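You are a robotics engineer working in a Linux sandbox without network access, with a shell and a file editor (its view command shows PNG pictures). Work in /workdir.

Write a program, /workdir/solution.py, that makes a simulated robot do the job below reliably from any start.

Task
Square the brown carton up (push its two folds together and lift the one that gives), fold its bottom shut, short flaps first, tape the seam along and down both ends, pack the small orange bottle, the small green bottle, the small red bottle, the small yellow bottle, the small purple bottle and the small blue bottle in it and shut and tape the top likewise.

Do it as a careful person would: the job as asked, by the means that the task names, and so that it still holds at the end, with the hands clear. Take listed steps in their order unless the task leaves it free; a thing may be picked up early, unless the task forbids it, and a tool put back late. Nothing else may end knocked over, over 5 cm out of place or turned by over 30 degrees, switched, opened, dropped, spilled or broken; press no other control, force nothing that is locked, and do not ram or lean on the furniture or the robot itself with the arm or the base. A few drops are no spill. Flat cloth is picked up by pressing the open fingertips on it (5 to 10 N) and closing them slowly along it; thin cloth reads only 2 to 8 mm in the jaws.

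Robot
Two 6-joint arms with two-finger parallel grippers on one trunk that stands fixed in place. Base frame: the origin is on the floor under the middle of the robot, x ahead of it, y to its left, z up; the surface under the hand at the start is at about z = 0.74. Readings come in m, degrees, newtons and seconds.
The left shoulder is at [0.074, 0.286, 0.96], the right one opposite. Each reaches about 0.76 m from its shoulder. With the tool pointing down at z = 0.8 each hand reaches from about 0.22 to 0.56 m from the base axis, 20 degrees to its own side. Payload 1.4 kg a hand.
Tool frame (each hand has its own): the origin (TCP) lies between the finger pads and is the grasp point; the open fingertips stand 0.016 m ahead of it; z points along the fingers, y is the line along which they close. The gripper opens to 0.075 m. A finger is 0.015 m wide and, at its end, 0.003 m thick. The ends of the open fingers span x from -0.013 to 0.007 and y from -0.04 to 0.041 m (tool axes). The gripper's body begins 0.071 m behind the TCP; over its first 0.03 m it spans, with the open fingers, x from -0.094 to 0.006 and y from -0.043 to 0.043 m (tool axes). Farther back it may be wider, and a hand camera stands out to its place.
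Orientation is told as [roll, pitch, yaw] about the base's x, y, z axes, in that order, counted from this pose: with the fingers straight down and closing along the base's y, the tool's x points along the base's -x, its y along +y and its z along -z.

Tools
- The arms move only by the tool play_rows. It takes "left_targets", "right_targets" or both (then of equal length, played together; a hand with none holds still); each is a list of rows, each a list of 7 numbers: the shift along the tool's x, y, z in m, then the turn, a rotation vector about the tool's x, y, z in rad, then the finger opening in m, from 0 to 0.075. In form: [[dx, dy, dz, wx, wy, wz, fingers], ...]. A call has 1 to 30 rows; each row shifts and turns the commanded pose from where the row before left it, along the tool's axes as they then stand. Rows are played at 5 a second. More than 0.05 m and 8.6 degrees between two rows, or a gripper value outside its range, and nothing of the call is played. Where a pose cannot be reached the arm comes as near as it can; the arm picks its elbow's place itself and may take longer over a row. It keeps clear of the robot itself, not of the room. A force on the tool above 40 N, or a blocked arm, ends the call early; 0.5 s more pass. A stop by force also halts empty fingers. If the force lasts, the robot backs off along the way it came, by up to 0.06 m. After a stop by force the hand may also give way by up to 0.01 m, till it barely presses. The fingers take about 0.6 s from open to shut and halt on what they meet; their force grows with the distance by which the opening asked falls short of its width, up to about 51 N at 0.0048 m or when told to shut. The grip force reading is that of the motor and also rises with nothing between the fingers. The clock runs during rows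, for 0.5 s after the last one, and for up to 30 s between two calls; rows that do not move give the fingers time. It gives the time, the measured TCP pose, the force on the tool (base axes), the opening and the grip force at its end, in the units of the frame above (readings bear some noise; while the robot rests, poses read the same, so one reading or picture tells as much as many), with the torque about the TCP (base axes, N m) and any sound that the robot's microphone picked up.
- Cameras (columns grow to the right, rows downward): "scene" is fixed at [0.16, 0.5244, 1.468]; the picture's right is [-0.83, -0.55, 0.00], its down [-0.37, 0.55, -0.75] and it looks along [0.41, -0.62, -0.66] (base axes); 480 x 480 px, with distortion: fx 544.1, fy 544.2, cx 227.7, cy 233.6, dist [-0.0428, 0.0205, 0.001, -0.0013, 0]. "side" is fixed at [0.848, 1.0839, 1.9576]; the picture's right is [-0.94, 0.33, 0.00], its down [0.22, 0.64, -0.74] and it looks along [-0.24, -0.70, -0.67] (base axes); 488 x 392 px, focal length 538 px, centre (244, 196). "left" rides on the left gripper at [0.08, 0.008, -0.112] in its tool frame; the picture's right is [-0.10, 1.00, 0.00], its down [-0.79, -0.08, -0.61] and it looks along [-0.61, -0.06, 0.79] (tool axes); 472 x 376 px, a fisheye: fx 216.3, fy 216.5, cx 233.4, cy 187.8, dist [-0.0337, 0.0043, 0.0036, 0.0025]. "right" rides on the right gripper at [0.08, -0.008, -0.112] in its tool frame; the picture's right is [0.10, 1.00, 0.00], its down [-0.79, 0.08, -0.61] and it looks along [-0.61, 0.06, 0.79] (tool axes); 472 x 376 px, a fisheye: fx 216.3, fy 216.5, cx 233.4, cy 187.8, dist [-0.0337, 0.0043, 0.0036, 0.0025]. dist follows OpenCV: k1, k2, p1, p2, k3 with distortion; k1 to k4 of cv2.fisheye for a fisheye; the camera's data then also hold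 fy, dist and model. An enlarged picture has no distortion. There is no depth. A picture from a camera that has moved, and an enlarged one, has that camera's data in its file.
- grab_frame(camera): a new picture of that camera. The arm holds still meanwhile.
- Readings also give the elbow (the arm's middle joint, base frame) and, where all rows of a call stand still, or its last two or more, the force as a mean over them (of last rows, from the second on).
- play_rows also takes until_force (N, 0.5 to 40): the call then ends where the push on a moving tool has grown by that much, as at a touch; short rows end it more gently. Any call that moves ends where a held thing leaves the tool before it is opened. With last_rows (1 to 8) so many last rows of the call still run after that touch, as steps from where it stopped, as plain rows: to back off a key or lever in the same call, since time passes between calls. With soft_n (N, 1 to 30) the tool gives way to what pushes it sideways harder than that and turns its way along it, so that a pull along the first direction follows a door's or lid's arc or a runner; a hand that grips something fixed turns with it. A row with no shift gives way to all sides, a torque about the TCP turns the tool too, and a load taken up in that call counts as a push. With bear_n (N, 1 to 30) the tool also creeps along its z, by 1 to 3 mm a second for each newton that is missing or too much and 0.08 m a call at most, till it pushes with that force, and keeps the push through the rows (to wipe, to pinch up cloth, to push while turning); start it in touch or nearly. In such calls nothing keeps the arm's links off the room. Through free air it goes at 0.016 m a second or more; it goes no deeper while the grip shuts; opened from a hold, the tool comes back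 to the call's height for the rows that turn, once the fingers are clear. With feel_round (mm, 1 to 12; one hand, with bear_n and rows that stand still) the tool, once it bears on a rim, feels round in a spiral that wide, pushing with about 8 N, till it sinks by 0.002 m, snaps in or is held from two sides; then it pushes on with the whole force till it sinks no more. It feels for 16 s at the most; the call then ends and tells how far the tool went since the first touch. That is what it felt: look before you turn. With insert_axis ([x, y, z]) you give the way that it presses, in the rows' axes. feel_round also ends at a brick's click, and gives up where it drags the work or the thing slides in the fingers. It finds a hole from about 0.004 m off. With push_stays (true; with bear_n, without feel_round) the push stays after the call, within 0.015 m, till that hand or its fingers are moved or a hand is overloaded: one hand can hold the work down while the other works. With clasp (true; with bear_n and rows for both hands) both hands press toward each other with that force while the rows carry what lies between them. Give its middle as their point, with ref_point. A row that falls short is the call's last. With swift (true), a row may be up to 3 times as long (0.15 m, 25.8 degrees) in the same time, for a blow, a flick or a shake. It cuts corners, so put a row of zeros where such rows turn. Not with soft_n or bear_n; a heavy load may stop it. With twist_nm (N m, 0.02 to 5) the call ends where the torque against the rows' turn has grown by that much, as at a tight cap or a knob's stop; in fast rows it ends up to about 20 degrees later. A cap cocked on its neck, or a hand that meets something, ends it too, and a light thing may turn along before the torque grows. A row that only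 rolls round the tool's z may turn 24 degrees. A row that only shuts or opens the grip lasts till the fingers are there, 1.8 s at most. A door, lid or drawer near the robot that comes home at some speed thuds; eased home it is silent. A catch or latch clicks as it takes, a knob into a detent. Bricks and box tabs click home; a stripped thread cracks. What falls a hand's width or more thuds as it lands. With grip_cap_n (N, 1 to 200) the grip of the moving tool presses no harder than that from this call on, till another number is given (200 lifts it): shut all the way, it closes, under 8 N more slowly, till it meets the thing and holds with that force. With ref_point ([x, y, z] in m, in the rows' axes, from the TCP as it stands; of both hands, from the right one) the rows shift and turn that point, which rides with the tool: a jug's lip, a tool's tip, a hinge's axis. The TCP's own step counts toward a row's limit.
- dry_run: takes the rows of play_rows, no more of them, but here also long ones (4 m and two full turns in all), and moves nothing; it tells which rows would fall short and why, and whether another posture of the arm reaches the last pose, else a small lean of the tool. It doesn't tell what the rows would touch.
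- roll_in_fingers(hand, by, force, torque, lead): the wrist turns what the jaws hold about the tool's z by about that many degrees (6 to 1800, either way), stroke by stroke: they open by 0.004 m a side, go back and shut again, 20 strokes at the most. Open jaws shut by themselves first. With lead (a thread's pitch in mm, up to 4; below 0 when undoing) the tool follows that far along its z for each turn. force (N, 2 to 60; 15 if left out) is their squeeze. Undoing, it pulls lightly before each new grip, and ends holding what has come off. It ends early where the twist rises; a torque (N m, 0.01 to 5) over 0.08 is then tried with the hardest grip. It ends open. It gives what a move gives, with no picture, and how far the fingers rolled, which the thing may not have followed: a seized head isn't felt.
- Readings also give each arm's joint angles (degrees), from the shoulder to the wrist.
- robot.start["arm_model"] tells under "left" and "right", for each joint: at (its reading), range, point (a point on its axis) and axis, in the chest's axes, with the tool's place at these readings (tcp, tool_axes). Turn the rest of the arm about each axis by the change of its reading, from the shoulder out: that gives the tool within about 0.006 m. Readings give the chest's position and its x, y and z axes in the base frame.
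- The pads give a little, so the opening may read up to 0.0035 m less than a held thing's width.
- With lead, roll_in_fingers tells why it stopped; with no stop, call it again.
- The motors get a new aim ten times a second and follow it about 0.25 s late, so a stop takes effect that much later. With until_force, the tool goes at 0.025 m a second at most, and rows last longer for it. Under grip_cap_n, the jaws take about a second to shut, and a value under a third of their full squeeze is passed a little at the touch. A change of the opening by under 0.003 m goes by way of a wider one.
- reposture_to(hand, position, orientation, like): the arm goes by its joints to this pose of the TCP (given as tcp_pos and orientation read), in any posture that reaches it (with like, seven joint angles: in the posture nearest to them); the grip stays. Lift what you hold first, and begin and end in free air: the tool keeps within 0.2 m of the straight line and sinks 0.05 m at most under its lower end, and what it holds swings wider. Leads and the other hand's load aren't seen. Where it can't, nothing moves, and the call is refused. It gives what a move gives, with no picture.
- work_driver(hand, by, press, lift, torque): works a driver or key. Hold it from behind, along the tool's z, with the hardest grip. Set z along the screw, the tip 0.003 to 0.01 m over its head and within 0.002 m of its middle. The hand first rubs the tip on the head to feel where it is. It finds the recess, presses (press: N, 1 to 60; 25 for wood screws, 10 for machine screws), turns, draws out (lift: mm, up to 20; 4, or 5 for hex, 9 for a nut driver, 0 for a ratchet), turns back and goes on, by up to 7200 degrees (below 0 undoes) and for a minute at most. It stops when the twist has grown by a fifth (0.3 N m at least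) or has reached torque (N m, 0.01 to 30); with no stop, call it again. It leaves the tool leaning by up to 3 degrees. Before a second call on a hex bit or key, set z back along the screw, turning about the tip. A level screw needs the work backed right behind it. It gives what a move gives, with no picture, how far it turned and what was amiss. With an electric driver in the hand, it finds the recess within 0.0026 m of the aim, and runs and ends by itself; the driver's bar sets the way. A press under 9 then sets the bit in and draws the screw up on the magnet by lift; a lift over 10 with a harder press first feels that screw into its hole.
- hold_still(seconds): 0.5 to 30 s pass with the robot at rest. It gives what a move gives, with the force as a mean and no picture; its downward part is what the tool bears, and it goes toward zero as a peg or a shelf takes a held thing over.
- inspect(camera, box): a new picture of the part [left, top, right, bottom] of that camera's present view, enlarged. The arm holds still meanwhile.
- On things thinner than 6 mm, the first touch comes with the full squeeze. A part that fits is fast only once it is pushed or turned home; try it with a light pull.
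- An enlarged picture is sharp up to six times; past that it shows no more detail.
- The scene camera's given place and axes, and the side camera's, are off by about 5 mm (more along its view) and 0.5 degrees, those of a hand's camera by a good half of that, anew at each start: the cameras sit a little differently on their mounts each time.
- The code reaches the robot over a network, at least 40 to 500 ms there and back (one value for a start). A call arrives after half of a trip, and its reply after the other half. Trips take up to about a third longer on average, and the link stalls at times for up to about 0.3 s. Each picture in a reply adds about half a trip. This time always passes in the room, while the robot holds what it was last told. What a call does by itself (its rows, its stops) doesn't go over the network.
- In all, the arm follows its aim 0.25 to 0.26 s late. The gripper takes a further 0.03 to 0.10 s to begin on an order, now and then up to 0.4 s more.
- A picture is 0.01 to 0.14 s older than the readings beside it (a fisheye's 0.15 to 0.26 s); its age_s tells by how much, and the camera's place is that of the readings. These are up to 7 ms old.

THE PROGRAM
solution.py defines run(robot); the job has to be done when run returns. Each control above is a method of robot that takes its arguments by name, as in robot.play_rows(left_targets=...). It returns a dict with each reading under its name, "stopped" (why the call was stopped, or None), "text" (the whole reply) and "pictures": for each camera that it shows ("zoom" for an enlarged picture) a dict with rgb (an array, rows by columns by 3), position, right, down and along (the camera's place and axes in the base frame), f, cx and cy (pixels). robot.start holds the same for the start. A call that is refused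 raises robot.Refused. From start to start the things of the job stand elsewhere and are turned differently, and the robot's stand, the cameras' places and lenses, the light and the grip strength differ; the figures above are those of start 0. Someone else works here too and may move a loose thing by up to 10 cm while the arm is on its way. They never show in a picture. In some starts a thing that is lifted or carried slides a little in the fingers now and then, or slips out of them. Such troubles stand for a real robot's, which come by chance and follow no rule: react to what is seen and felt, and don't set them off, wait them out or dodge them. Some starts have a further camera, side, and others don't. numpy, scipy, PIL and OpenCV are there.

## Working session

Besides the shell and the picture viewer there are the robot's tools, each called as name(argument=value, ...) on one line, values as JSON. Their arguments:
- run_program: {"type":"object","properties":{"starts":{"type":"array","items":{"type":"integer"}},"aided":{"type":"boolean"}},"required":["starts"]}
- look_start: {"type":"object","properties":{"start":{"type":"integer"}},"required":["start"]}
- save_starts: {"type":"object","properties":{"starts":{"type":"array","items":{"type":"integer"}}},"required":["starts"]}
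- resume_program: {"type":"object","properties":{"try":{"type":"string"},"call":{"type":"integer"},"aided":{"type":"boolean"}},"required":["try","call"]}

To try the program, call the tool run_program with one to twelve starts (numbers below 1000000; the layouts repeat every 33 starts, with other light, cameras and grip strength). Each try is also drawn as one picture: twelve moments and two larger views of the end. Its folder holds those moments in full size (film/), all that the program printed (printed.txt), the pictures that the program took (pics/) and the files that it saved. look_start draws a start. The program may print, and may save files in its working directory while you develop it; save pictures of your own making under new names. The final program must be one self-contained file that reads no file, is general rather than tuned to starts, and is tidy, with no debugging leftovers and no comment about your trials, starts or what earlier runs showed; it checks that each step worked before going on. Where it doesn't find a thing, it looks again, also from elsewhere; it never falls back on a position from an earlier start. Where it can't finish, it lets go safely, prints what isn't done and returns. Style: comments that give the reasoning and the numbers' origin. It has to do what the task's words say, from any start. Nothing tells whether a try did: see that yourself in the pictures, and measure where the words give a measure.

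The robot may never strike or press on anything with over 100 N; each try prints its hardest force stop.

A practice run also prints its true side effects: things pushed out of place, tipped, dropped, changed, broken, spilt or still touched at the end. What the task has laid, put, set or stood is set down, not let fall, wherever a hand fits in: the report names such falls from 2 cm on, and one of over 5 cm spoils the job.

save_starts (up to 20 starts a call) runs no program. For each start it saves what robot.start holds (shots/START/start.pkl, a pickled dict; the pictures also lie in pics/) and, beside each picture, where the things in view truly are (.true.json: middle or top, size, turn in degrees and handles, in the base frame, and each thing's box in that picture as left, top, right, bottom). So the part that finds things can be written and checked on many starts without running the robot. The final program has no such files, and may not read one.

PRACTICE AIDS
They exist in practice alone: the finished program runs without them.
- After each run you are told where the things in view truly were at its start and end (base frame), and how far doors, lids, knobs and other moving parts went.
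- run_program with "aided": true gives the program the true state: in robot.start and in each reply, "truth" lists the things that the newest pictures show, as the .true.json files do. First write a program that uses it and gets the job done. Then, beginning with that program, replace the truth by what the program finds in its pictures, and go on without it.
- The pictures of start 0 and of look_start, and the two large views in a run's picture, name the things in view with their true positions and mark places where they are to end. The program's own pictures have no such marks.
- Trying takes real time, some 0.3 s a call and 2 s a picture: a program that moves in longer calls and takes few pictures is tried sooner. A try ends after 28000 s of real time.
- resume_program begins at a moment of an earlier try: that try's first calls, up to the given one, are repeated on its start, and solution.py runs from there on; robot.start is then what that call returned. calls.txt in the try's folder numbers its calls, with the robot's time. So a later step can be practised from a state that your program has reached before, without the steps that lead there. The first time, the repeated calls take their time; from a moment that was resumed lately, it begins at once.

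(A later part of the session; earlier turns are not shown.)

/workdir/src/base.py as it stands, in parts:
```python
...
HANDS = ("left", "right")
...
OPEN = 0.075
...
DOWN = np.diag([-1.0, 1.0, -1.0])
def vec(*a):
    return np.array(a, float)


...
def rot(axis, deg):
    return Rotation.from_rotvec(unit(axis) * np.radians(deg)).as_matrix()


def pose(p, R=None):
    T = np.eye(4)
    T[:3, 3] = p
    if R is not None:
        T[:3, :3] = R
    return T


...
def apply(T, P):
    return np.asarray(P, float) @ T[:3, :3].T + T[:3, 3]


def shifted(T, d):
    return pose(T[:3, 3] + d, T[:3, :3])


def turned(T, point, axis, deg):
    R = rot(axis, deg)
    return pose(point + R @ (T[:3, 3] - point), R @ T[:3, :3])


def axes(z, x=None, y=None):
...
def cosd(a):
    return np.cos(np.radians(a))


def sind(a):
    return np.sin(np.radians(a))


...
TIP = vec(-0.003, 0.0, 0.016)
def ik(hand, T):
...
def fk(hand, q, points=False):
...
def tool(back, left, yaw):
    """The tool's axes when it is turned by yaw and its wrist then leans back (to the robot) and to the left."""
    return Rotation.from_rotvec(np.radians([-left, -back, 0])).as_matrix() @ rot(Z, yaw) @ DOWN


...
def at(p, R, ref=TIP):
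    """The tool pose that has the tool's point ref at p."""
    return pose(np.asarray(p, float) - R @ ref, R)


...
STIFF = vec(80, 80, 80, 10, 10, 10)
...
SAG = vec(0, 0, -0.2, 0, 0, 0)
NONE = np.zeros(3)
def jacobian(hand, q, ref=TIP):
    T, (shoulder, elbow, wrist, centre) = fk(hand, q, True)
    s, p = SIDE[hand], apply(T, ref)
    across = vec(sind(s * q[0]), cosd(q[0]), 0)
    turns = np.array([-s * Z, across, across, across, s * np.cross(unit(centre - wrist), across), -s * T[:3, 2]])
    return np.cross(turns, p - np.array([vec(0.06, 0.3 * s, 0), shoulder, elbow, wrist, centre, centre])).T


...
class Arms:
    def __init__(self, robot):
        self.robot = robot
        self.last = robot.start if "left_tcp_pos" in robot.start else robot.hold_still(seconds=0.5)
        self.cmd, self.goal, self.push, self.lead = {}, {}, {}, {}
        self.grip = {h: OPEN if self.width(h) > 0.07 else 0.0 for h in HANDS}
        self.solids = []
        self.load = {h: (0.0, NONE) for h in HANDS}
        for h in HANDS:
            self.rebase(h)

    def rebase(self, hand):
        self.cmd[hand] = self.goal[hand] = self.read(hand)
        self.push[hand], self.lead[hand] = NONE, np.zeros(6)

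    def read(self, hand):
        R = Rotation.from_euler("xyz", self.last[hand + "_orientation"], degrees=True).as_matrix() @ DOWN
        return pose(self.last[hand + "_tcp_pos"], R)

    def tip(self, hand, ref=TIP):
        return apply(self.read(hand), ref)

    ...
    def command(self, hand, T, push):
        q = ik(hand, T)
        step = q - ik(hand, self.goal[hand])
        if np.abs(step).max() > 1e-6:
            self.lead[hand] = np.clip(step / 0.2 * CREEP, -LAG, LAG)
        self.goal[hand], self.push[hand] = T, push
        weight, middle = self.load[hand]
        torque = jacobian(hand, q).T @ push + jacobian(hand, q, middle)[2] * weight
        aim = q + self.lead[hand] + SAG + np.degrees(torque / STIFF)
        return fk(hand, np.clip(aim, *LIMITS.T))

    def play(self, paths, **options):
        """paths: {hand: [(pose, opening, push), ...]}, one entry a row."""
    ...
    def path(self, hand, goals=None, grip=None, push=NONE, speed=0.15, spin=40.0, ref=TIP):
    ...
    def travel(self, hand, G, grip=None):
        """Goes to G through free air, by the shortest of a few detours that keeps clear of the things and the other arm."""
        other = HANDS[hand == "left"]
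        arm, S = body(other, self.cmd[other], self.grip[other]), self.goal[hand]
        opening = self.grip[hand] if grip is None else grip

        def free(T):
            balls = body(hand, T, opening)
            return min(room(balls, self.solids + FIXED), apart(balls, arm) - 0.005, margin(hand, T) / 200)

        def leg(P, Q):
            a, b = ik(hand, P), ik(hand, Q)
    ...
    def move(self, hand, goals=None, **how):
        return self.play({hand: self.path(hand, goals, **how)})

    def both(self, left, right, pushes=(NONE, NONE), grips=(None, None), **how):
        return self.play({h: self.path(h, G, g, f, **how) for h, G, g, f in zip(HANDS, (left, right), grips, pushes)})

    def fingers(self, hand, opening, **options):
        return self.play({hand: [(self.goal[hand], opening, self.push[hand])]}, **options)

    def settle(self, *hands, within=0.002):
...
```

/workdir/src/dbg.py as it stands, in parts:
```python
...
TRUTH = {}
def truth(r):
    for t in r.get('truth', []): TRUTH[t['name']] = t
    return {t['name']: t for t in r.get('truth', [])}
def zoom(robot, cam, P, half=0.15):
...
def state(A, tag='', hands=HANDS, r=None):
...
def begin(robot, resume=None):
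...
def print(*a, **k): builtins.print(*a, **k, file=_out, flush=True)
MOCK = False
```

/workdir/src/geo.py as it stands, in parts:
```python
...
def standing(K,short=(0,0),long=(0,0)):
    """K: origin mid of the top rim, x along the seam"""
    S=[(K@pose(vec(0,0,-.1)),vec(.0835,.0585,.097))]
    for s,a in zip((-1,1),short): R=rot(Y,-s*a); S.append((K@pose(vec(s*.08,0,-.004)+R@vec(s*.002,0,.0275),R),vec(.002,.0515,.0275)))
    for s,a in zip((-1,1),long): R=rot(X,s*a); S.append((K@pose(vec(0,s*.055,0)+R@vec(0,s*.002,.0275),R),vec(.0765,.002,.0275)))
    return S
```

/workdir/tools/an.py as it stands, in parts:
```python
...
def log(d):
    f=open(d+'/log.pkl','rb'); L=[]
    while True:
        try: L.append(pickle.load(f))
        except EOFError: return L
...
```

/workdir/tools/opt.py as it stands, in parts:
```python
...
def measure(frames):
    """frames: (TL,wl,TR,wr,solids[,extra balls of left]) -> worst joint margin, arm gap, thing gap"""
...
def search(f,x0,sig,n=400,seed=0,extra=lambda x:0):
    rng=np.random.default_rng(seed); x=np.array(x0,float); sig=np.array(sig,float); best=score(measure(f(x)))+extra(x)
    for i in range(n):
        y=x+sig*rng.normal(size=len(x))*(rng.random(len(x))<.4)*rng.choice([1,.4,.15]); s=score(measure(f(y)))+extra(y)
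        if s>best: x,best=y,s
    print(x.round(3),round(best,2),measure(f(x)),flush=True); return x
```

```bash
cd /workdir && cat src/e10.py | head -80; echo ------; cat src/e6.py; echo -----; cat tools/opt.py; cat tools/mock.py; cat tools/an.py; cat tools/show
```

```text
def run(robot):
    robot, A = begin(robot)
    A.travel('right', at(vec(0.3, -0.35, 0.95), DOWN)); A.travel('left', at(vec(0.4, 0.2, 0.95), tool(30, 10, -20)))
    rng = np.random.default_rng(0); out = []
    def probe(G):
        rows = []; S = A.cmd['left']
        for q in np.linspace(ik('left', S), ik('left', G), 7)[1:]:
            T = fk('left', q); D = inv(S) @ T; S = T; rows.append([float(a) for a in (*D[:3, 3], *rotvec(D[:3, :3]), 0.0)])
        out.append((G, A.cmd['right'], robot.dry_run(left_targets=rows)['text']))
    while len(out) < 150:
        G = at(rng.uniform([0.2, -0.05, 0.74], [0.45, 0.4, 0.9]), tool(rng.uniform(0, 70), rng.uniform(-20, 45), rng.uniform(-130, 70)))
        if margin('left', G) > 3 and -0.01 < room(body('left', G), FIXED[1:]) < 0.07: probe(G)
    A.travel('left', at(vec(0.35, 0.35, 0.95), tool(30, 10, -20))); A.travel('right', at(vec(0.42, 0.05, 0.92), tool(25, -25, 45)), 0)
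    while len(out) < 300:
        G = at(rng.uniform([0.3, 0.0, 0.85], [0.5, 0.2, 0.98]), tool(rng.uniform(0, 50), rng.uniform(0, 45), rng.uniform(-130, 70)))
        if margin('left', G) > 3 and -0.02 < apart(body('left', G), body('right', A.cmd['right'])) < 0.04: probe(G)
    pickle.dump(out, open('probe.pkl', 'wb'))
------

def run(robot):
    robot, A = begin(robot)
    V = VAR; print('variant', V)
    c = TRUTH['brown carton']
    C = pose(vec(*c['centre'][:2], TABLE), rot(Z, c['yaw'])); u, v = C[:3, 0], C[:3, 1]
    P = lambda a, b, z: apply(pose(vec(*TRUTH['brown carton']['centre'][:2], TABLE), rot(Z, TRUTH['brown carton']['yaw'])), vec(a, b, z))
    RL = lambda l: rot(v, -l) @ axes(-Z, x=-v)
    RR = lambda l: rot(v, l) @ axes(-Z, x=-v)
    def table(h, p, R, ref=TIP):
        A.move(h, at(p + 0.012 * Z, R, ref)); A.settle(h)
        A.move(h, at(p - 0.004 * Z, R, ref), push=-2 * Z, speed=0.03)
        return A.tip(h, ref)[2] - TABLE
    if V >= 2:
        g = TRUTH['blue tape gun']; G = pose(vec(*g['centre']), rot(Z, g['yaw']))
        H = at(vec(-0.042, -0.02, -0.018), rot(Y, -40) @ DOWN)
        T = G @ H
        A.play({'left': A.swing('left', shifted(T, 0.1 * Z), 0.05)})
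        A.move('left', T, speed=0.08); A.settle('left')
        A.fingers('left', 0)
        A.load['left'] = (4.3, apply(inv(H), vec(0.02, 0, 0)))
        A.move('left', shifted(T, 0.2 * Z))
        ROLLER = vec(0.142, -0.051, 0)
        def U(x, z, a, roll=-3): return at(vec(x, 0.06, 0.763 + z) if V == 2 else vec(0.95 - x, 0.14, 0.761 + z), rot(Z, 170 * (V - 2)) @ rot(X, -roll) @ rot(Y, a) @ np.column_stack([-Z, -X, Y]), ROLLER) @ H
        A.play({'left': A.swing('left', U(0.43, 0.1, 45 * (V - 2)))})
        for a, F in (((0, 12), (-28, 10)), ((37, 6), (55, 12)))[V - 2]:
            A.move('left', U(0.43, 0.02, a)); A.settle('left'); state(A, 'above', ['left'])
            A.move('left', U(0.43, 0, a), push=-F * Z, speed=0.03); state(A, 'press', ['left'])
            A.move('left', U(0.43, 0, a, 3), push=-F * Z, speed=0.03); state(A, 'press', ['left'])
            A.move('left', U(0.47, 0, a, -8), push=-F * Z, speed=0.03); state(A, 'roll', ['left'])
            A.move('left', U(0.51, 0, a), push=-F * Z, speed=0.03); state(A, 'roll', ['left'])
            zoom(robot, 'side', vec(0.48, 0.1, 0.8), 0.15)
            A.move('left', U(0.51, 0.04, a), speed=0.05); state(A, 'up', ['left'])
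            zoom(robot, 'side', vec(0.48, 0.1, 0.8), 0.15)
        return
    hold = (P(0.075, 0.0, 0.01), P(0.06, -0.04, 0.01))[V]
    lean = (35, 45)[V]; uu = (0.11, 0.175)[V]
    R = axes(-Z * cosd(lean) + v * sind(lean), y=v + Z); w = (0.0, 0.03)[V]
    if margin('right', at(P(uu, -0.14, 0), R)) < margin('right', at(P(uu, -0.14, 0), R @ rot(Z, 180))): R = R @ rot(Z, 180)
    ref = TIP + vec(0, -np.sign(R[2, 1]) * (w / 2 + 0.003), 0)
    A.play({'left': A.swing('left', at(hold + 0.1 * Z, RL(30)), 0), 'right': A.swing('right', at(P(uu, -0.14, 0.15), R, ref), w)})
    A.both(at(hold + 0.02 * Z, RL(30)), at(P(uu, -0.132, 0.02), R, ref))
    A.move('left', at(hold, RL(30)), push=-14 * Z, speed=0.04)
    z0 = table('right', P(uu, -0.132, 0), R, ref); print('z0', z0)
    hv = (0.002, 0.0015)[V]
    A.move('right', at(P(uu, -0.132, z0 + hv), R, ref), speed=0.02); A.settle('right', within=0.001); state(A, 'hover')
    r0 = (0.05, 0.035)[V]
    A.move('right', at(P(uu, -0.066 - r0, z0 + hv), R, ref), push=3 * v, speed=0.03); state(A, 'in')
    robot.inspect(camera='right', box=[160, 100, 310, 220])
    for a in (5, 15, 30, 50, 70, 90, 110):
        A.move('right', at(P(uu, -0.066 - r0 * cosd(a), z0 + 0.003 + r0 * 0.8 * sind(a)), R, ref), push=4 * v + 2 * Z * cosd(a), speed=0.04); state(A, 'a%d' % a, ['right'])
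        if a in (30, 110): robot.grab_frame(camera='right')
    A.move('right', at(P(uu, -0.16, 0.08), R, ref)); state(A, 'off', [])
    A.move('left', at(hold + 0.12 * Z, RL(30)))
    A.last = robot.hold_still(seconds=3); state(A, 'later', [])
    zoom(robot, 'side', P(0.05, 0, 0.05), 0.2)
    if TRUTH['brown carton back bottom flap']['now'] > -20: return
    A.play({'right': A.swing('right', at(P(0.21, -0.05, 0.12), RR(40)), 0.02)})
    RP = rot(u, 30) @ RL(10)
    A.move('left', [at(P(0.055, -0.13, 0.1), RP), at(P(0.055, -0.125, 0.025), RP)]); A.settle('left')
    A.move('left', at(P(0.055, -0.078, 0.015), RP), speed=0.04); state(A, 'pin?')
    A.move('left', at(P(0.055, -0.078, 0.003), RP), push=-12 * Z, speed=0.04); state(A, 'pin'); robot.grab_frame(camera='left')
    R = RR(40); ref = TIP + vec(0, -np.sign(R[2, 1]) * 0.013, 0)
    z0 = table('right', P(0.205, -0.05, 0), R, ref)
    A.move('right', at(P(0.205, -0.05, z0 + 0.0015), R, ref), speed=0.02)
    for a in (0, 5, 12, 20, 30, 45, 60):
        A.move('right', at(P(0.08 + 0.10 * cosd(a), -0.05, z0 + 0.0015 + 0.10 * sind(a)), R, ref), push=-4 * u + 2 * Z * (a > 0), speed=0.05); state(A, 'w%d' % a)
    zoom(robot, 'side', P(0.05, 0, 0.05), 0.2)
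    A.move('right', at(P(0.21, -0.05, 0.14), R, ref)); state(A, 'released')
-----
from an import *
TAB=(pose(vec(.7,0,.64)),vec(.5,1,.1)); PLATE=(pose(vec(0,0,.88)),vec(.16,.45,.035))
def lying(F,a,back=0):
    S=[]; e=vec(cosd(a),0,sind(a)); A=vec(-.08,0,.0035); B=vec(.08,0,.0035); R=rot(Y,-a)
    S.append((F@pose(vec(0,0,.002)),vec(.08,.118,.002)))
    for p,s in ((A,1),(B,-1)): S.append((F@pose(p+.055*e+s*.002*R[:,2],R),vec(.055,.114,.002)))
    m=vec(0,0,.0055)+.11*e
    S.append((F@pose(m+.0275*Y),vec(.08,.0905,.002)))
    R=rot(X,-back); S.append((F@pose(m-.063*Y-.0275*R[:,1],R),vec(.0765,.0275,.002)))
    return S
def standing(K,short=(0,0),long=(0,0)):
    """K: origin mid of the top rim, x along the seam"""
    S=[(K@pose(vec(0,0,-.1)),vec(.0835,.0585,.097))]
    for s,a in zip((-1,1),short): R=rot(Y,-s*a); S.append((K@pose(vec(s*.08,0,-.004)+R@vec(s*.002,0,.0275),R),vec(.002,.0515,.0275)))
    for s,a in zip((-1,1),long): R=rot(X,s*a); S.append((K@pose(vec(0,s*.055,0)+R@vec(0,s*.002,.0275),R),vec(.0765,.002,.0275)))
    return S
def notip(b,r=.009): k=(b[1]>r)|(np.arange(len(b[1]))<6); return b[0][k],b[1][k]
def measure(frames):
    """frames: (TL,wl,TR,wr,solids[,extra balls of left]) -> worst joint margin, arm gap, thing gap"""
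    out={}
    def put(k,v,i): 
        if v<out.get(k,(1e9,))[0]: out[k]=(round(float(v),1),i)
    for i,f in enumerate(frames):
        B={}
        for h,T,w in (('left',f[0],f[1]),('right',f[2],f[3])):
            if T is None: continue
            B[h]=body(h,T,w); put(h[0]+'j',margin(h,T),i); put(h[0]+'c',1000*room(notip(B[h]),f[4]+[TAB,PLATE]),i)
        if len(B)==2: put('aa',1000*apart(B['left'],B['right']),i)
        if len(f)>5:
            if 'right' in B: put('ag',1000*room(B['right'],f[5]),i)
    return out
def score(m):
    v=np.array([x[0]/{'j':12,'c':12,'a':25,'g':15}[k[1]] for k,x in m.items()]); return -np.log(np.exp(-3*np.clip(v,-50,9)).sum())/3
def search(f,x0,sig,n=400,seed=0,extra=lambda x:0):
    rng=np.random.default_rng(seed); x=np.array(x0,float); sig=np.array(sig,float); best=score(measure(f(x)))+extra(x)
    for i in range(n):
        y=x+sig*rng.normal(size=len(x))*(rng.random(len(x))<.4)*rng.choice([1,.4,.15]); s=score(measure(f(y)))+extra(y)
        if s>best: x,best=y,s
    print(x.round(3),round(best,2),measure(f(x)),flush=True); return x
"""kinematic stand-in for smoke tests: mock.py start [start...]"""
import sys,pickle,runpy,json,glob,io,contextlib
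from an import *
class Robot:
    class Refused(Exception): pass
    def __init__(s,n):
        s.start=pickle.load(open('/workdir/shots/%d/start.pkl'%(n%33),'rb')); s.T={h:rd(s.start,h) for h in HANDS}; s.w={h:.075 for h in HANDS}; s.t=0; s.n=0
    def reply(s):
        s.n+=1; r=dict(time_s=s.t,stopped=None,text='',pictures=s.start['pictures'])
        for h in HANDS:
            r.update({h+'_tcp_pos':s.T[h][:3,3],h+'_orientation':Rotation.from_matrix(s.T[h][:3,:3]@DOWN).as_euler('xyz',degrees=True),h+'_ft_force':[0,0,0],h+'_moment':[0,0,0],h+'_grip_width':s.w[h],h+'_grip_force':0,h+'_joint angles':np.insert(ik(h,s.T[h]),2,0)})
        return r
    def play_rows(s,**k):
        hs=[h for h in HANDS if h+'_targets' in k]; n=len(k[hs[0]+'_targets']); assert 1<=n<=30; worst=1; low=9
        for i in range(n):
            for h in hs:
                r=np.array(k[h+'_targets'][i]); assert np.linalg.norm(r[:3])<=.05 and np.degrees(np.linalg.norm(r[3:6]))<=8.6 and 0<=r[6]<=.075,r
                s.T[h]=s.T[h]@pose(r[:3],Rotation.from_rotvec(r[3:6]).as_matrix()); s.w[h]=r[6]
            (a,ra),(b,rb)=[body(h,s.T[h],s.w[h]) for h in HANDS]
            worst=min(worst,(np.linalg.norm(a[:,None]-b,axis=2)-ra[:,None]-rb).min())
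        if worst<.008: print('   call %d: arms %.0f mm apart'%(s.n+1,worst*1000))
        s.t+=n*.2+.8; return s.reply()
    def __getattr__(s,name):
        def f(**k):
            r=s.reply(); r['pictures']=dict(r['pictures'],zoom=r['pictures']['scene']); return r
        return f
if __name__=='__main__':
    for n in map(int,sys.argv[1:]):
        g={}; exec(compile(open('/workdir/solution.py').read(),'solution.py','exec'),g); g['STARTNO']=n; g['VAR']=n//33%4; g['state']=lambda *a,**k:None; g['MOCK']=True; Ar=g['Arms']; Ar.read=(lambda f: lambda s,h: s.goal[h] if h in s.goal else f(s,h))(Ar.read)
        os.chdir('/tmp'); r=Robot(n); b0=g.get('begin')
        def begin(robot,resume=None):
            R,A=b0(robot,resume); r.T=dict(A.cmd); r.w=dict(A.grip); A.last=r.reply(); r.n=R.n; return R,A
        g['begin']=begin; g['run'](r); print('mock',n,'ok %.0f s %d calls'%(r.t,r.n))
import sys,pickle,glob,json,os
sys.path.insert(0,'/workdir/src'); sys.path.insert(0,'/workdir/tools')
from base import *
from cam import load
np.set_printoptions(precision=3,suppress=True,linewidth=200)
def log(d):
    f=open(d+'/log.pkl','rb'); L=[]
    while True:
        try: L.append(pickle.load(f))
        except EOFError: return L
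def rd(r,h): return pose(r[h+'_tcp_pos'],Rotation.from_euler('xyz',r[h+'_orientation'],degrees=True).as_matrix()@DOWN)
def jq(r,h): return np.delete(r[h+'_joint angles'],2)
def scatter(sets,out,cols=3,w=480,h=300):
    ims=[]
    for title,series in sets:
        im=np.full((h,w,3),255,np.uint8); xs=np.concatenate([s[0] for s in series]); ys=np.concatenate([s[1] for s in series])
        x0,x1,y0,y1=xs.min(),xs.max(),ys.min(),ys.max()
        f=lambda x,y:(int(10+(x-x0)/(x1-x0+1e-12)*(w-20)),int(h-10-(y-y0)/(y1-y0+1e-12)*(h-35)))
        cv2.line(im,f(x0,0),f(x1,0),(200,200,200)); cv2.line(im,f(0,y0),f(0,y1),(200,200,200))
        for s,c in zip(series,[(0,0,255),(255,0,0),(0,150,0),(0,0,0),(0,150,255),(200,0,200)]*9):
            for x,y in zip(*s): cv2.circle(im,f(x,y),2,c,-1)
        cv2.putText(im,'%s x[%.3g,%.3g] y[%.3g,%.3g]'%(title,x0,x1,y0,y1),(5,15),0,0.5,(0,0,0),1); cv2.rectangle(im,(0,0),(w-1,h-1),0); ims.append(im)
    while len(ims)%cols: ims.append(ims[0]*0)
    cv2.imwrite(out,np.vstack([np.hstack(ims[i:i+cols]) for i in range(0,len(ims),cols)]))
def things(n):
    T={}
    for f in glob.glob('/workdir/shots/%d/pics/*.true.json'%n):
        for t in json.load(open(f))['things']: T[t['name']]=t
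    return T
#!/bin/bash
# show N [cols] [width] [rundir]: last N pictures of the last run -> v/a.png
d=${4:-$(/workdir/tools/last 1)}; python3 /workdir/tools/mont.py /workdir/v/a.png ${2:-3} ${3:-440} $(ls $d/pics/*.png | tail -$1)
```

View /workdir/start0/pics/000_scene.png

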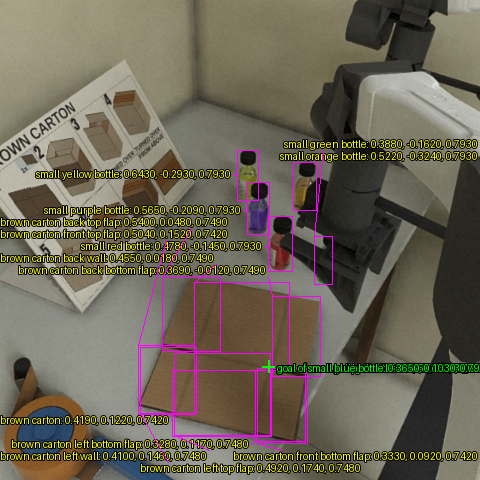

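```bash
cd /workdir/tools && python3 -c "
from an import *
for r in ('022','023','026'):
    for l in log(glob.glob('../runs/%s_*'%r)[0]):
        t={x['name']:x for x in l['reply'].get('truth',[])}
        w=[(n.split()[2][0],round(v['now'],1)) for n,v in t.items() if 'wall' in n]
        if l['n']>33 and l['n']<76 and 'time_s' in l['reply']: print(r,l['n'],l['reply']['time_s'],w[:1],[(''.join(a[0] for a in n.split()[2:4]),round(v['now'])) for n,v in t.items() if 'flap' in n and abs(v['now'])>2],t.get('brown carton',{}).get('tilt'))
print({k:v for k,v in t.items() if 'carton' in k and ('right' in k or k=='brown carton')})
"; cat ../runs/026_start26/out.txt | cut -c1-230 | head -12
```

```text
022 34 54.0 [('r', 135.0)] [('bb', -88), ('rb', -9)] 3
022 35 55.3 [('r', 135.0)] [('bb', -84), ('rb', -9)] 7
022 36 56.7 [('r', 135.0)] [('bb', -81), ('rb', -9)] 8
022 37 58.3 [('r', 135.0)] [('bb', -80), ('rb', -9)] 9
022 40 64.7 [('b', 90.3)] [('bb', -85), ('rb', -9)] 3
022 41 66.0 [('r', 88.4)] [('rb', -9), ('bb', -53)] 0
022 42 68.7 [('r', 88.4)] [('rb', -9), ('bb', -53)] 0
022 43 70.0 [('r', 88.3)] [('rb', -9), ('bb', -53)] 0
023 44 74.2 [('r', 88.3)] [('rb', -9), ('bb', -53)] 0
023 45 76.7 [('r', 88.3)] [('rb', -9), ('bb', -53)] 0
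023 46 77.6 [('r', 88.3)] [('rb', -9), ('bb', -53)] 0
023 47 78.6 [('r', 88.3)] [('rb', -9), ('bb', -53)] 0
023 48 80.0 [('r', 94.0)] [('rb', -10), ('bb', -53)] 1
023 49 84.5 [('r', 82.3)] [('rb', -6), ('bb', -53)] 86
023 50 85.6 [('r', 82.4)] [('rb', -6), ('bb', -53)] 87
023 51 87.8 [('r', 82.4)] [('rb', -6), ('bb', -53)] 90
023 52 89.1 [('r', 82.4)] [('rb', -6), ('bb', -53)] 90
023 53 92.8 [('r', 82.4)] [('rb', -6), ('bb', -53)] 90
023 56 94.8 [('r', 82.4)] [('rb', -6), ('bb', -53)] 90
023 57 97.3 [('r', 82.8)] [('rb', -6), ('bb', -53)] 90
023 58 98.4 [('r', 82.8)] [('rb', -6), ('bb', -53)] 89
023 59 99.3 [('r', 82.8)] [('rb', -6), ('bb', -53)] 90
023 60 100.2 [('r', 82.8)] [('rb', -6), ('bb', -53)] 90
023 61 101.2 [('r', 82.8)] [('rb', -6), ('bb', -53)] 90
023 62 103.8 [('r', 85.6)] [('rb', 18), ('lb', 7), ('bb', -53)] 90
023 63 107.3 [('r', 86.0)] [('rb', 120), ('fb', -4), ('bb', -53)] 90
023 66 112.6 [('l', 92.3)] [('bb', -45), ('fb', 2), ('rb', 66)] 88
023 67 115.8 [('l', 84.9)] [('bb', -26), ('fb', 21), ('rb', 67)] 81
023 68 118.3 [('l', 86.5)] [('bb', -30), ('lb', 3), ('fb', 5), ('rb', 66)] 80
026 57 98.6 [('b', 97.6)] [('bb', -53), ('rb', -6)] 90
026 58 100.2 [('b', 97.6)] [('bb', -53), ('rb', -6)] 90
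026 59 101.1 [('b', 97.6)] [('bb', -53), ('rb', -6)] 90
026 60 102.1 [('b', 97.6)] [('bb', -53), ('rb', -6)] 90
026 61 103.0 [('b', 97.6)] [('bb', -53), ('rb', -6)] 90
026 62 104.3 [('b', 97.6)] [('bb', -49), ('rb', -6)] 89
026 63 106.8 [('b', 100.3)] [('bb', 9), ('rb', -6)] 90
026 64 108.0 [('b', 100.3)] [('bb', 2), ('rb', -6)] 92
026 65 109.3 [('b', 100.3)] [('bb', -8), ('rb', -6)] 90
026 66 110.6 [('r', 79.7)] [('rb', -6), ('bb', -8)] 90
026 68 112.3 [('r', 79.7)] [('rb', -6), ('bb', -8)] 90
026 69 115.1 [('l', 79.7)] [('rb', -6), ('bb', -8)] 90
026 70 117.6 [('l', 79.1)] [('bb', -8)] 90
026 71 118.8 [('l', 79.1)] [('bb', -8)] 90
026 72 119.7 [('l', 79.2)] [('rb', 16), ('bb', -8)] 90
026 73 120.6 [('l', 79.3)] [('rb', 18), ('bb', -8)] 90
026 74 121.6 [('l', 79.3)] [('rb', 19), ('bb', -8)] 90
026 75 122.6 [('l', 79.3)] [('rb', 20), ('bb', -8)] 90
{'brown carton': {'name': 'brown carton', 'centre': [0.277, 0.084, 0.858], 'size': [0.16, 0.125, 0.004], 'yaw': -119.0, 'tilt': 90, 'foot_top_z': [0.796, 0.921]}, 'brown carton right bottom flap': {'name': 'brown carton right bottom flap', 'centre': [0.301, 0.009, 0.927], 'handles': [[0.294, 0.034, 0.935]], 'moves': 'turns', 'axis': [-0.89, 0.46, 0.0], 'pivot': [0.289, -0.014, 0.917], 'now': 68.7, 'shut_open': [90.0, 0.0]}, 'brown carton right wall': {'name': 'brown carton right wall', 'centre': [0.289, -0.014, 0.858], 'moves': 'turns', 'axis': [0.0, 0.0, 1.0], 'pivot': [0.241, 0.013, 0.858], 'now': 91.0, 'shut_open': [90.0, 0.0]}}
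g #62 | r e(-4 1 5; 1 2 0) F(-0.3 -0.0 -0.3) w2.6 | C [0.36, 0.111, 0.859] y-122 t89 bB-49 W82 rB-6
straight #63 | r e(-4 3 8; 2 1 1) F(-0.7 -1.0 6.9) w2.6 | C [0.357, 0.113, 0.859] y-119 t90 bB9 W80 rB-6
off #68 | C [0.364, 0.116, 0.858] y-120 t90 bB-8 W80 rB-6
ready #75 | l e(-2 0 -2; 0 1 1) F(-1.2 0.5 -0.6) w74.9 | r e(18 9 33; 4 -6 -0) F(1.4 -2.8 7.7) w0.0 | C [0.363, 0.116, 0.858] y-121 t90 bB-8 W79 rB20
short1 #76 | l e(-5 -5 -3; -1 2 -0) F(-1.3 1.4 -0.8) w75.0 | r e(17 9 32; 4 -6 -0) F(0.6 -2.4 5.2) w0.0 | C [0.362, 0.121, 0.858] y-121 t90 bB-9 W84 rB34
short1 #77 | l e(-1 -2 -3; 0 1 0) F(-1.1 -0.3 -0.9) w74.9 | r e(9 8 23; 3 -4 0) F(-0.2 1.0 6.9) w0.0 | C [0.34, 0.101, 0.863] y-116 t90 bB-24 W88 rB83
short2 #80 | l e(-12 -4 -13; -1 3 -0) F(-1.1 0.4 1.0) w74.9 | r e(4 7 8; 1 -2 1) F(0.1 0.2 4.8) w0.0 | C [0.325, 0.081, 0.859] y-109 t90 bB-22 W89 rB97
short2 #81 | l e(-11 6 -12; 2 4 1) F(-1.4 -0.2 10.1) w74.9 | r e(-6 -2 -16; -2 2 0) F(2.5 1.3 3.4) w0.0 | C [0.309, 0.062, 0.858] y-100 t90 bB-19 W89 rB121
round #89 | l e(-10 6 -12; 2 3 1) F(-0.8 -0.1 12.3) w74.9 | r e(0 1 3; 0 -0 -0) F(0.4 0.0 -0.7) w0.0 | C [0.309, 0.063, 0.859] y-100 t90 bB-19 W89 rB69
far #90 | l e(-7 4 -11; 2 2 1) F(-2.8 1.2 14.1) w74.9 | r e(-2 -4 -18; -2 2 -1) F(4.5 -0.9 2.0) w0.0 | C [0.304, 0.065, 0.858] y-106 t90 W94 fB-3 rB69
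out #94 | l e(4 -2 -5; 0 -0 1) F(-0.2 0.3 0.2) w74.9 | r e(-18 -13 -38; -7 5 -2) F(1.1 0.8 0.5) w0.0 | C [0.293, 0.073, 0.858] y-112 t90 bB-6 W93 rB69
far90 #95 | l e(-0 1 -6; 1 1 1) F(-0.3 -0.1 -1.1) w74.9 | r e(-14 -19 -46; -8 5 -2) F(-0.2 -0.4 1.3) w0.0 | C [0.285, 0.078, 0.858] y-116 t90 bB-8 W92 rB69
```

```bash
cd /workdir && python3 - <<'E'
import re
s=open('src/base.py').read()
s=s.replace("self.cmd, self.goal, self.push, self.lead = {}, {}, {}, {}","self.cmd, self.goal, self.push, self.lead, self.trim = {}, {}, {}, {}, {}")
s=s.replace("self.push[hand], self.lead[hand] = NONE, np.zeros(6)","self.push[hand], self.trim[hand], self.lead[hand] = NONE, NONE, np.zeros(6)")
s=s.replace("aim = q + self.lead[hand] + SAG","aim = ik(hand, shifted(T, self.trim[hand])) + self.lead[hand] + SAG")
s=s.replace("""        other = HANDS[hand == "left"]
        arm, S""","""        other, self.trim[hand] = HANDS[hand == "left"], NONE
        arm, S""")
s=s.replace("""    def fingers(self""","""    def follow(self, paths, *steered):
        \"\"\"Plays the paths, then adds to the steered hands' aim what they have stayed short of it.\"\"\"
        self.play(paths)
        for h in steered:
            self.trim[h] = np.clip(self.trim[h] + 0.7 * (apply(self.goal[h], TIP) - self.tip(h)), -0.025, 0.025)

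    def fingers(self""")
open('src/base.py','w').write(s)
E
cat > src/e11.py <<'E'

def skew():
    t = truth(ROBOT[0].A.last) or TRUTH
    for n, v in t.items():
        if 'wall' in n: return 180 - v['now'] if 'back' in n else v['now']
    return 90
ROBOT = []
def rim():
    c = TRUTH['brown carton']; R = rot(Z, c['yaw']); w = skew()
    return pose(c['centre'] + R @ vec(0.055 * cosd(w), 0.0018 + 0.055 * sind(w), 0.063), R)
def onflap(K, n, a, along, rho=.04):
    n = vec(*n); h = .08 * n - .004 * Z if n[0] else .055 * n
    return apply(K, h + rho * (Z * cosd(a) - n * sind(a)) + .005 * (n * cosd(a) + Z * sind(a)) + along * (Y if n[0] else X))
def flapforce(K, n, a, rho=0.04):
    n = vec(*n); return -(0.15 if n[0] else 0.23) / rho * np.clip(a / 15, 0, 1) * K[:3, :3] @ (n * cosd(a) + Z * sind(a))
def level(f): return f * vec(1, 1, 0)
def shut(robot, A, K):
    u, v = K[:3, 0], K[:3, 1]; W = K[:3, :3] @ rot(Z, 130)
    RL = rot(X, 28) @ axes(-Z, x=-Y); R1 = W @ tool(42, -48, 55)
    G = at(vec(-0.082, -0.004, 0.012), RL)
    A.solids = standing(K)
    Kl = turned(K, apply(K, -0.08 * X), Z, skew() - 90)
    A.travel('left', Kl @ G @ pose(-0.075 * Z), 0.06); A.settle('left'); robot.grab_frame(camera='left')
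    A.move('left', Kl @ G, speed=0.08); A.settle('left'); A.fingers('left', 0); state(A, 'held', ['left'])
    K = pose(vec(0.41, 0.09, K[2, 3]), rot(Z, -130)); u, v = K[:3, 0], K[:3, 1]
    A.move('left', [shifted(Kl @ G, 0.006 * Z), shifted(K @ G, 0.006 * Z), K @ G], speed=0.06); A.settle('left'); state(A, 'placed', ['left'])
    R1 = tool(42, -48, 55); R2 = tool(19, -46, -10)
    L = lambda a, rho=0.042: at(onflap(K, -X, a, -0.004, rho) + 0.036 * u + 0.003 * u * sind(a), K[:3, :3] @ RL)
    side = (apply(rim(), 0.08 * X) - apply(K, 0.08 * X)) * (not MOCK); print('side', side)
    R = lambda a: at(onflap(K, X, a, 0.026, 0.034) + side * (1 - min(a / 80, 1)), R1)
    A.solids = standing(K)
    A.travel('right', shifted(R(0), 0.04 * u), 0); A.settle('right'); robot.grab_frame(camera='right')
    A.move('right', shifted(R(0), 0.003 * u), speed=0.06); state(A, 'ready')
    for aa in np.arange(5, 101, 5).reshape(4, -1):
        aa = np.minimum(aa, 92)
        A.follow({'left': [(K @ G, 0, -level(flapforce(K, X, a, 0.034))) for a in aa], 'right': [(R(a), 0, flapforce(K, X, a, 0.034) - 1.5 * cosd(a) * Z) for a in aa]}, *HANDS); state(A, 'short1')
    A.trim['left'] = NONE
    A.follow({'left': [(K @ G, OPEN, NONE)] * 3, 'right': A.path('right', push=A.push['right'])}, 'right')
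    A.move('left', [shifted(L(0), -0.02 * u), shifted(L(0), -0.006 * u)], speed=0.08); A.settle('left'); robot.grab_frame(camera='left'); state(A, 'ready2')
    for aa in np.arange(5, 101, 5).reshape(4, -1):
        aa = np.minimum(aa, 93)
        A.follow({'left': [(L(a), OPEN, flapforce(K, -X, a) - 1.5 * cosd(a) * Z) for a in aa], 'right': [(R(92), 0, flapforce(K, X, 90, 0.034) - 0.8 * level(flapforce(K, -X, a))) for a in aa]}, *HANDS); state(A, 'short2')
    zoom(robot, 'side', K[:3, 3], 0.2); robot.grab_frame(camera='left')
    if not MOCK and min(TRUTH['brown carton %s bottom flap' % h]['now'] for h in HANDS) < 70: return
    B = lambda a: at(onflap(K, Y, a, 0.036), R2)
    A.trim['right'] = NONE
    A.follow({'left': A.path('left', push=-7 * Z), 'right': A.path('right', [shifted(R(92), 0.02 * Z), at(apply(K, vec(0.11, 0.03, 0.04)), R1)])}, 'left')
    A.follow({'left': A.path('left', push=-7 * Z)}, 'left')
    A.solids = standing(K, (90, 90)); A.travel('right', shifted(B(0), 0.03 * v)); A.settle('right'); robot.grab_frame(camera='right'); A.move('right', B(0), speed=0.06); state(A, 'round')
    for aa in np.arange(3, 46, 3).reshape(3, -1):
        A.follow({'left': [(L(93), OPEN, -7 * Z - 0.9 * level(flapforce(K, Y, a))) for a in aa], 'right': [(B(a), 0, flapforce(K, Y, a) - 2 * cosd(a) * Z) for a in aa]}, *HANDS); state(A, 'far')
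    zoom(robot, 'side', K[:3, 3], 0.2)
    if not MOCK and TRUTH['brown carton back bottom flap']['now'] < 30: return
    A.trim['left'] = NONE
    A.both(None, None, (-6 * Z, -7 * Z - 1.2 * v)); A.move('left', L(93) @ pose(-0.09 * Z), speed=0.08); state(A, 'out')
    A.play({'right': [(B(a), 0, -7 * Z) for a in range(50, 91, 8)]}); A.trim['right'] = NONE; A.move('right', push=-14 * Z); state(A, 'far90')
    N = lambda a: at(onflap(K, -Y, a, -0.025), K[:3, :3] @ rot(Y, -25) @ rot(X, 30) @ axes(-Z, x=-Y))
    A.solids = standing(K, (90, 90), (0, 90)); A.travel('left', shifted(N(0), -0.03 * v), 0); A.settle('left'); robot.grab_frame(camera='left'); A.move('left', N(0), speed=0.06)
    for aa in np.arange(5, 91, 5).reshape(3, -1):
        A.follow({'left': [(N(a), 0, flapforce(K, -Y, a) - 2 * Z) for a in aa], 'right': [(B(90), 0, -14 * Z - 0.6 * level(flapforce(K, -Y, a))) for a in aa]}, 'left'); state(A, 'near')
    zoom(robot, 'side', K[:3, 3], 0.2); robot.hold_still(seconds=3)
    A.trim['left'] = NONE
    A.both([N(70), N(45), shifted(N(30), 0.03 * Z)], [B(70), B(45), shifted(B(30), 0.03 * Z)], speed=0.05); state(A, 'free')
    A.solids = standing(K, (90, 90), (45, 45))
    A.travel('left', at(vec(0.3, 0.42, 0.95), DOWN)); zoom(robot, 'side', K[:3, 3], 0.2); A.fingers('left', OPEN); state(A, 'end', [])
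def run(robot):
    robot, A = begin(robot, (26, 68)); ROBOT.append(robot)
    try:
        A.fingers('left', 0.06)
        shut(robot, A, rim())
    except Trouble: zoom(robot, 'side', vec(0.42, 0.09, 0.9), 0.2)
E
tools/mk base.py dbg.py geo.py e11.py && cd tools && python3 mock.py 26
```

```text
side [ 0. -0.  0.]
   call 96: arms 1 mm apart
   call 97: arms 2 mm apart
mock 26 ok 66 s 115 calls
```

```bash
cd /workdir/tools && cat >> opt.py <<'E'
def ff(h,T,f):
    q=ik(h,T); return fk(h,q+np.degrees(jacobian(h,q).T@f/STIFF))
def onflap(K, n, a, along, rho=.04):
    n = vec(*n); h = .08 * n - .004 * Z if n[0] else .055 * n
    return apply(K, h + rho * (Z * cosd(a) - n * sind(a)) + .005 * (n * cosd(a) + Z * sind(a)) + along * (Y if n[0] else X))
def flapforce(K, n, a, rho=0.04):
    n = vec(*n); return -(0.15 if n[0] else 0.23) / rho * np.clip(a / 15, 0, 1) * K[:3, :3] @ (n * cosd(a) + Z * sind(a))
def level(f): return f * vec(1, 1, 0)
def pushed(TL,wl,fl,TR,wr,fr,S): return [(TL,wl,TR,wr,S),(ff('left',TL,fl),wl,ff('right',TR,fr),wr,[])]
E
cat > t.py <<'E'
from opt import *
def f(x):
    fr=[]
    for zz in (.921,.87):
      K=pose(vec(.41,.09,zz),rot(Z,-130)); u,v=K[:3,0],K[:3,1]
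      L=at(apply(K,vec(0,-.004,0)),K[:3,:3]@rot(X,x[4])@axes(-Z,x=-Y))
      for a in (0,15,30,45):
        F=flapforce(K,Y,a)*1.2
        S=standing(K,(90,90),(0,a))
        fr+=pushed(L,OPEN,-7*Z-level(F),at(onflap(K,Y,a,x[3]),tool(*x[:3])),0,F-2*Z,S)
    return fr
print(measure(f([19,-46,-10,.036,28])))
for s,x0 in enumerate(([19,-46,-10,.036,28],[10,-55,50,.04,28],[10,-55,100,.04,28])): search(f,x0,[8,8,20,.005,2],250,s,extra=lambda x:-100*max(0,x[3]-.055))
E
python3 t.py
```

```text
{'lj': (47.8, 1), 'lc': (16.2, 0), 'rj': (55.0, 11), 'rc': (14.4, 0), 'aa': (6.2, 3)}
[ 38.273 -63.525  48.01    0.055  27.749] 0.96 {'lj': (47.5, 1), 'lc': (16.4, 6), 'rj': (32.8, 15), 'rc': (19.8, 8), 'aa': (28.8, 3)}
[ 20.761 -63.553 104.034   0.055  27.794] 0.95 {'lj': (47.5, 1), 'lc': (16.4, 0), 'rj': (38.6, 15), 'rc': (20.7, 8), 'aa': (28.0, 3)}
[ 29.127 -66.237  76.749   0.055  27.759] 0.96 {'lj': (47.5, 1), 'lc': (16.4, 6), 'rj': (34.9, 15), 'rc': (20.4, 8), 'aa': (28.4, 3)}
```

```bash
cd /workdir && sed -i 's/R2 = tool(19, -46, -10)/R2 = tool(25, -60, 50)/; s/B = lambda a: at(onflap(K, Y, a, 0.036), R2)/B = lambda a: at(onflap(K, Y, a, 0.03, 0.042), R2)/' src/e11.py && tools/mk base.py dbg.py geo.py e11.py && cd tools && python3 mock.py 26; sed -i '$d' t.py; echo "print(measure(f([25,-60,50,.03,28])))" >> t.py; python3 t.py
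```

```text
side [ 0. -0.  0.]
   call 96: arms 2 mm apart
   call 97: arms 3 mm apart
   call 98: arms 7 mm apart
mock 26 ok 65 s 115 calls
{'lj': (47.8, 1), 'lc': (16.2, 0), 'rj': (55.0, 11), 'rc': (14.4, 0), 'aa': (6.2, 3)}
{'lj': (47.8, 1), 'lc': (16.2, 0), 'rj': (49.9, 11), 'rc': (5.7, 0), 'aa': (4.8, 3)}
```

```bash
cd /workdir/tools && sed -i '$d' t.py && sed -i '$d' t.py && cat >> t.py <<'E'
for s,x0 in enumerate(([-25,-35,-40,0,28],[-25,-35,50,0,28],[-25,-35,140,0,28])): search(f,x0,[8,8,20,.002,0],200,s,extra=lambda x:-100*max(0,abs(x[3])-.01))
E
python3 t.py
```

```text
[-19.209 -66.767  -5.122  -0.005  28.   ] 0.9 {'lj': (47.8, 1), 'lc': (16.2, 0), 'rj': (19.4, 8), 'rc': (31.0, 6), 'aa': (26.7, 13)}
[-20.074 -69.964  28.49   -0.006  28.   ] 0.91 {'lj': (47.8, 1), 'lc': (16.2, 0), 'rj': (16.4, 8), 'rc': (31.6, 6), 'aa': (28.9, 15)}
[-21.824 -70.023  53.867  -0.009  28.   ] 0.87 {'lj': (47.8, 1), 'lc': (16.2, 0), 'rj': (15.7, 8), 'rc': (32.9, 0), 'aa': (27.9, 5)}
```

```bash
cd /workdir/tools && sed -i '$d' t.py && cat >> t.py <<'E'
for x0 in ([-25,-35,50,0,28],[-20,-45,50,0,28],[-20,-55,50,0,28],[-20,-55,20,0,28],[-20,-55,-10,0,28],[-30,-45,-30,0,28],[-30,-45,0,0,28]): print(x0,measure(f(x0)))
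E
python3 t.py
```

```text
[-25, -35, 50, 0, 28] {'lj': (47.8, 1), 'lc': (16.2, 0), 'rj': (-204.4, 0), 'rc': (-64.0, 0), 'aa': (20.1, 6)}
[-20, -45, 50, 0, 28] {'lj': (47.8, 1), 'lc': (16.2, 0), 'rj': (-101.2, 0), 'rc': (32.5, 8), 'aa': (-25.0, 11)}
[-20, -55, 50, 0, 28] {'lj': (47.8, 1), 'lc': (16.2, 0), 'rj': (-41.0, 0), 'rc': (32.3, 8), 'aa': (0.5, 3)}
[-20, -55, 20, 0, 28] {'lj': (47.8, 1), 'lc': (16.2, 0), 'rj': (-43.1, 0), 'rc': (33.9, 0), 'aa': (2.7, 3)}
[-20, -55, -10, 0, 28] {'lj': (47.8, 1), 'lc': (16.2, 0), 'rj': (-21.8, 0), 'rc': (34.6, 8), 'aa': (22.3, 15)}
[-30, -45, -30, 0, 28] {'lj': (47.8, 1), 'lc': (16.2, 0), 'rj': (-130.3, 0), 'rc': (35.9, 6), 'aa': (-8.9, 15)}
[-30, -45, 0, 0, 28] {'lj': (47.8, 1), 'lc': (16.2, 0), 'rj': (-169.9, 0), 'rc': (37.1, 0), 'aa': (45.5, 6)}
```

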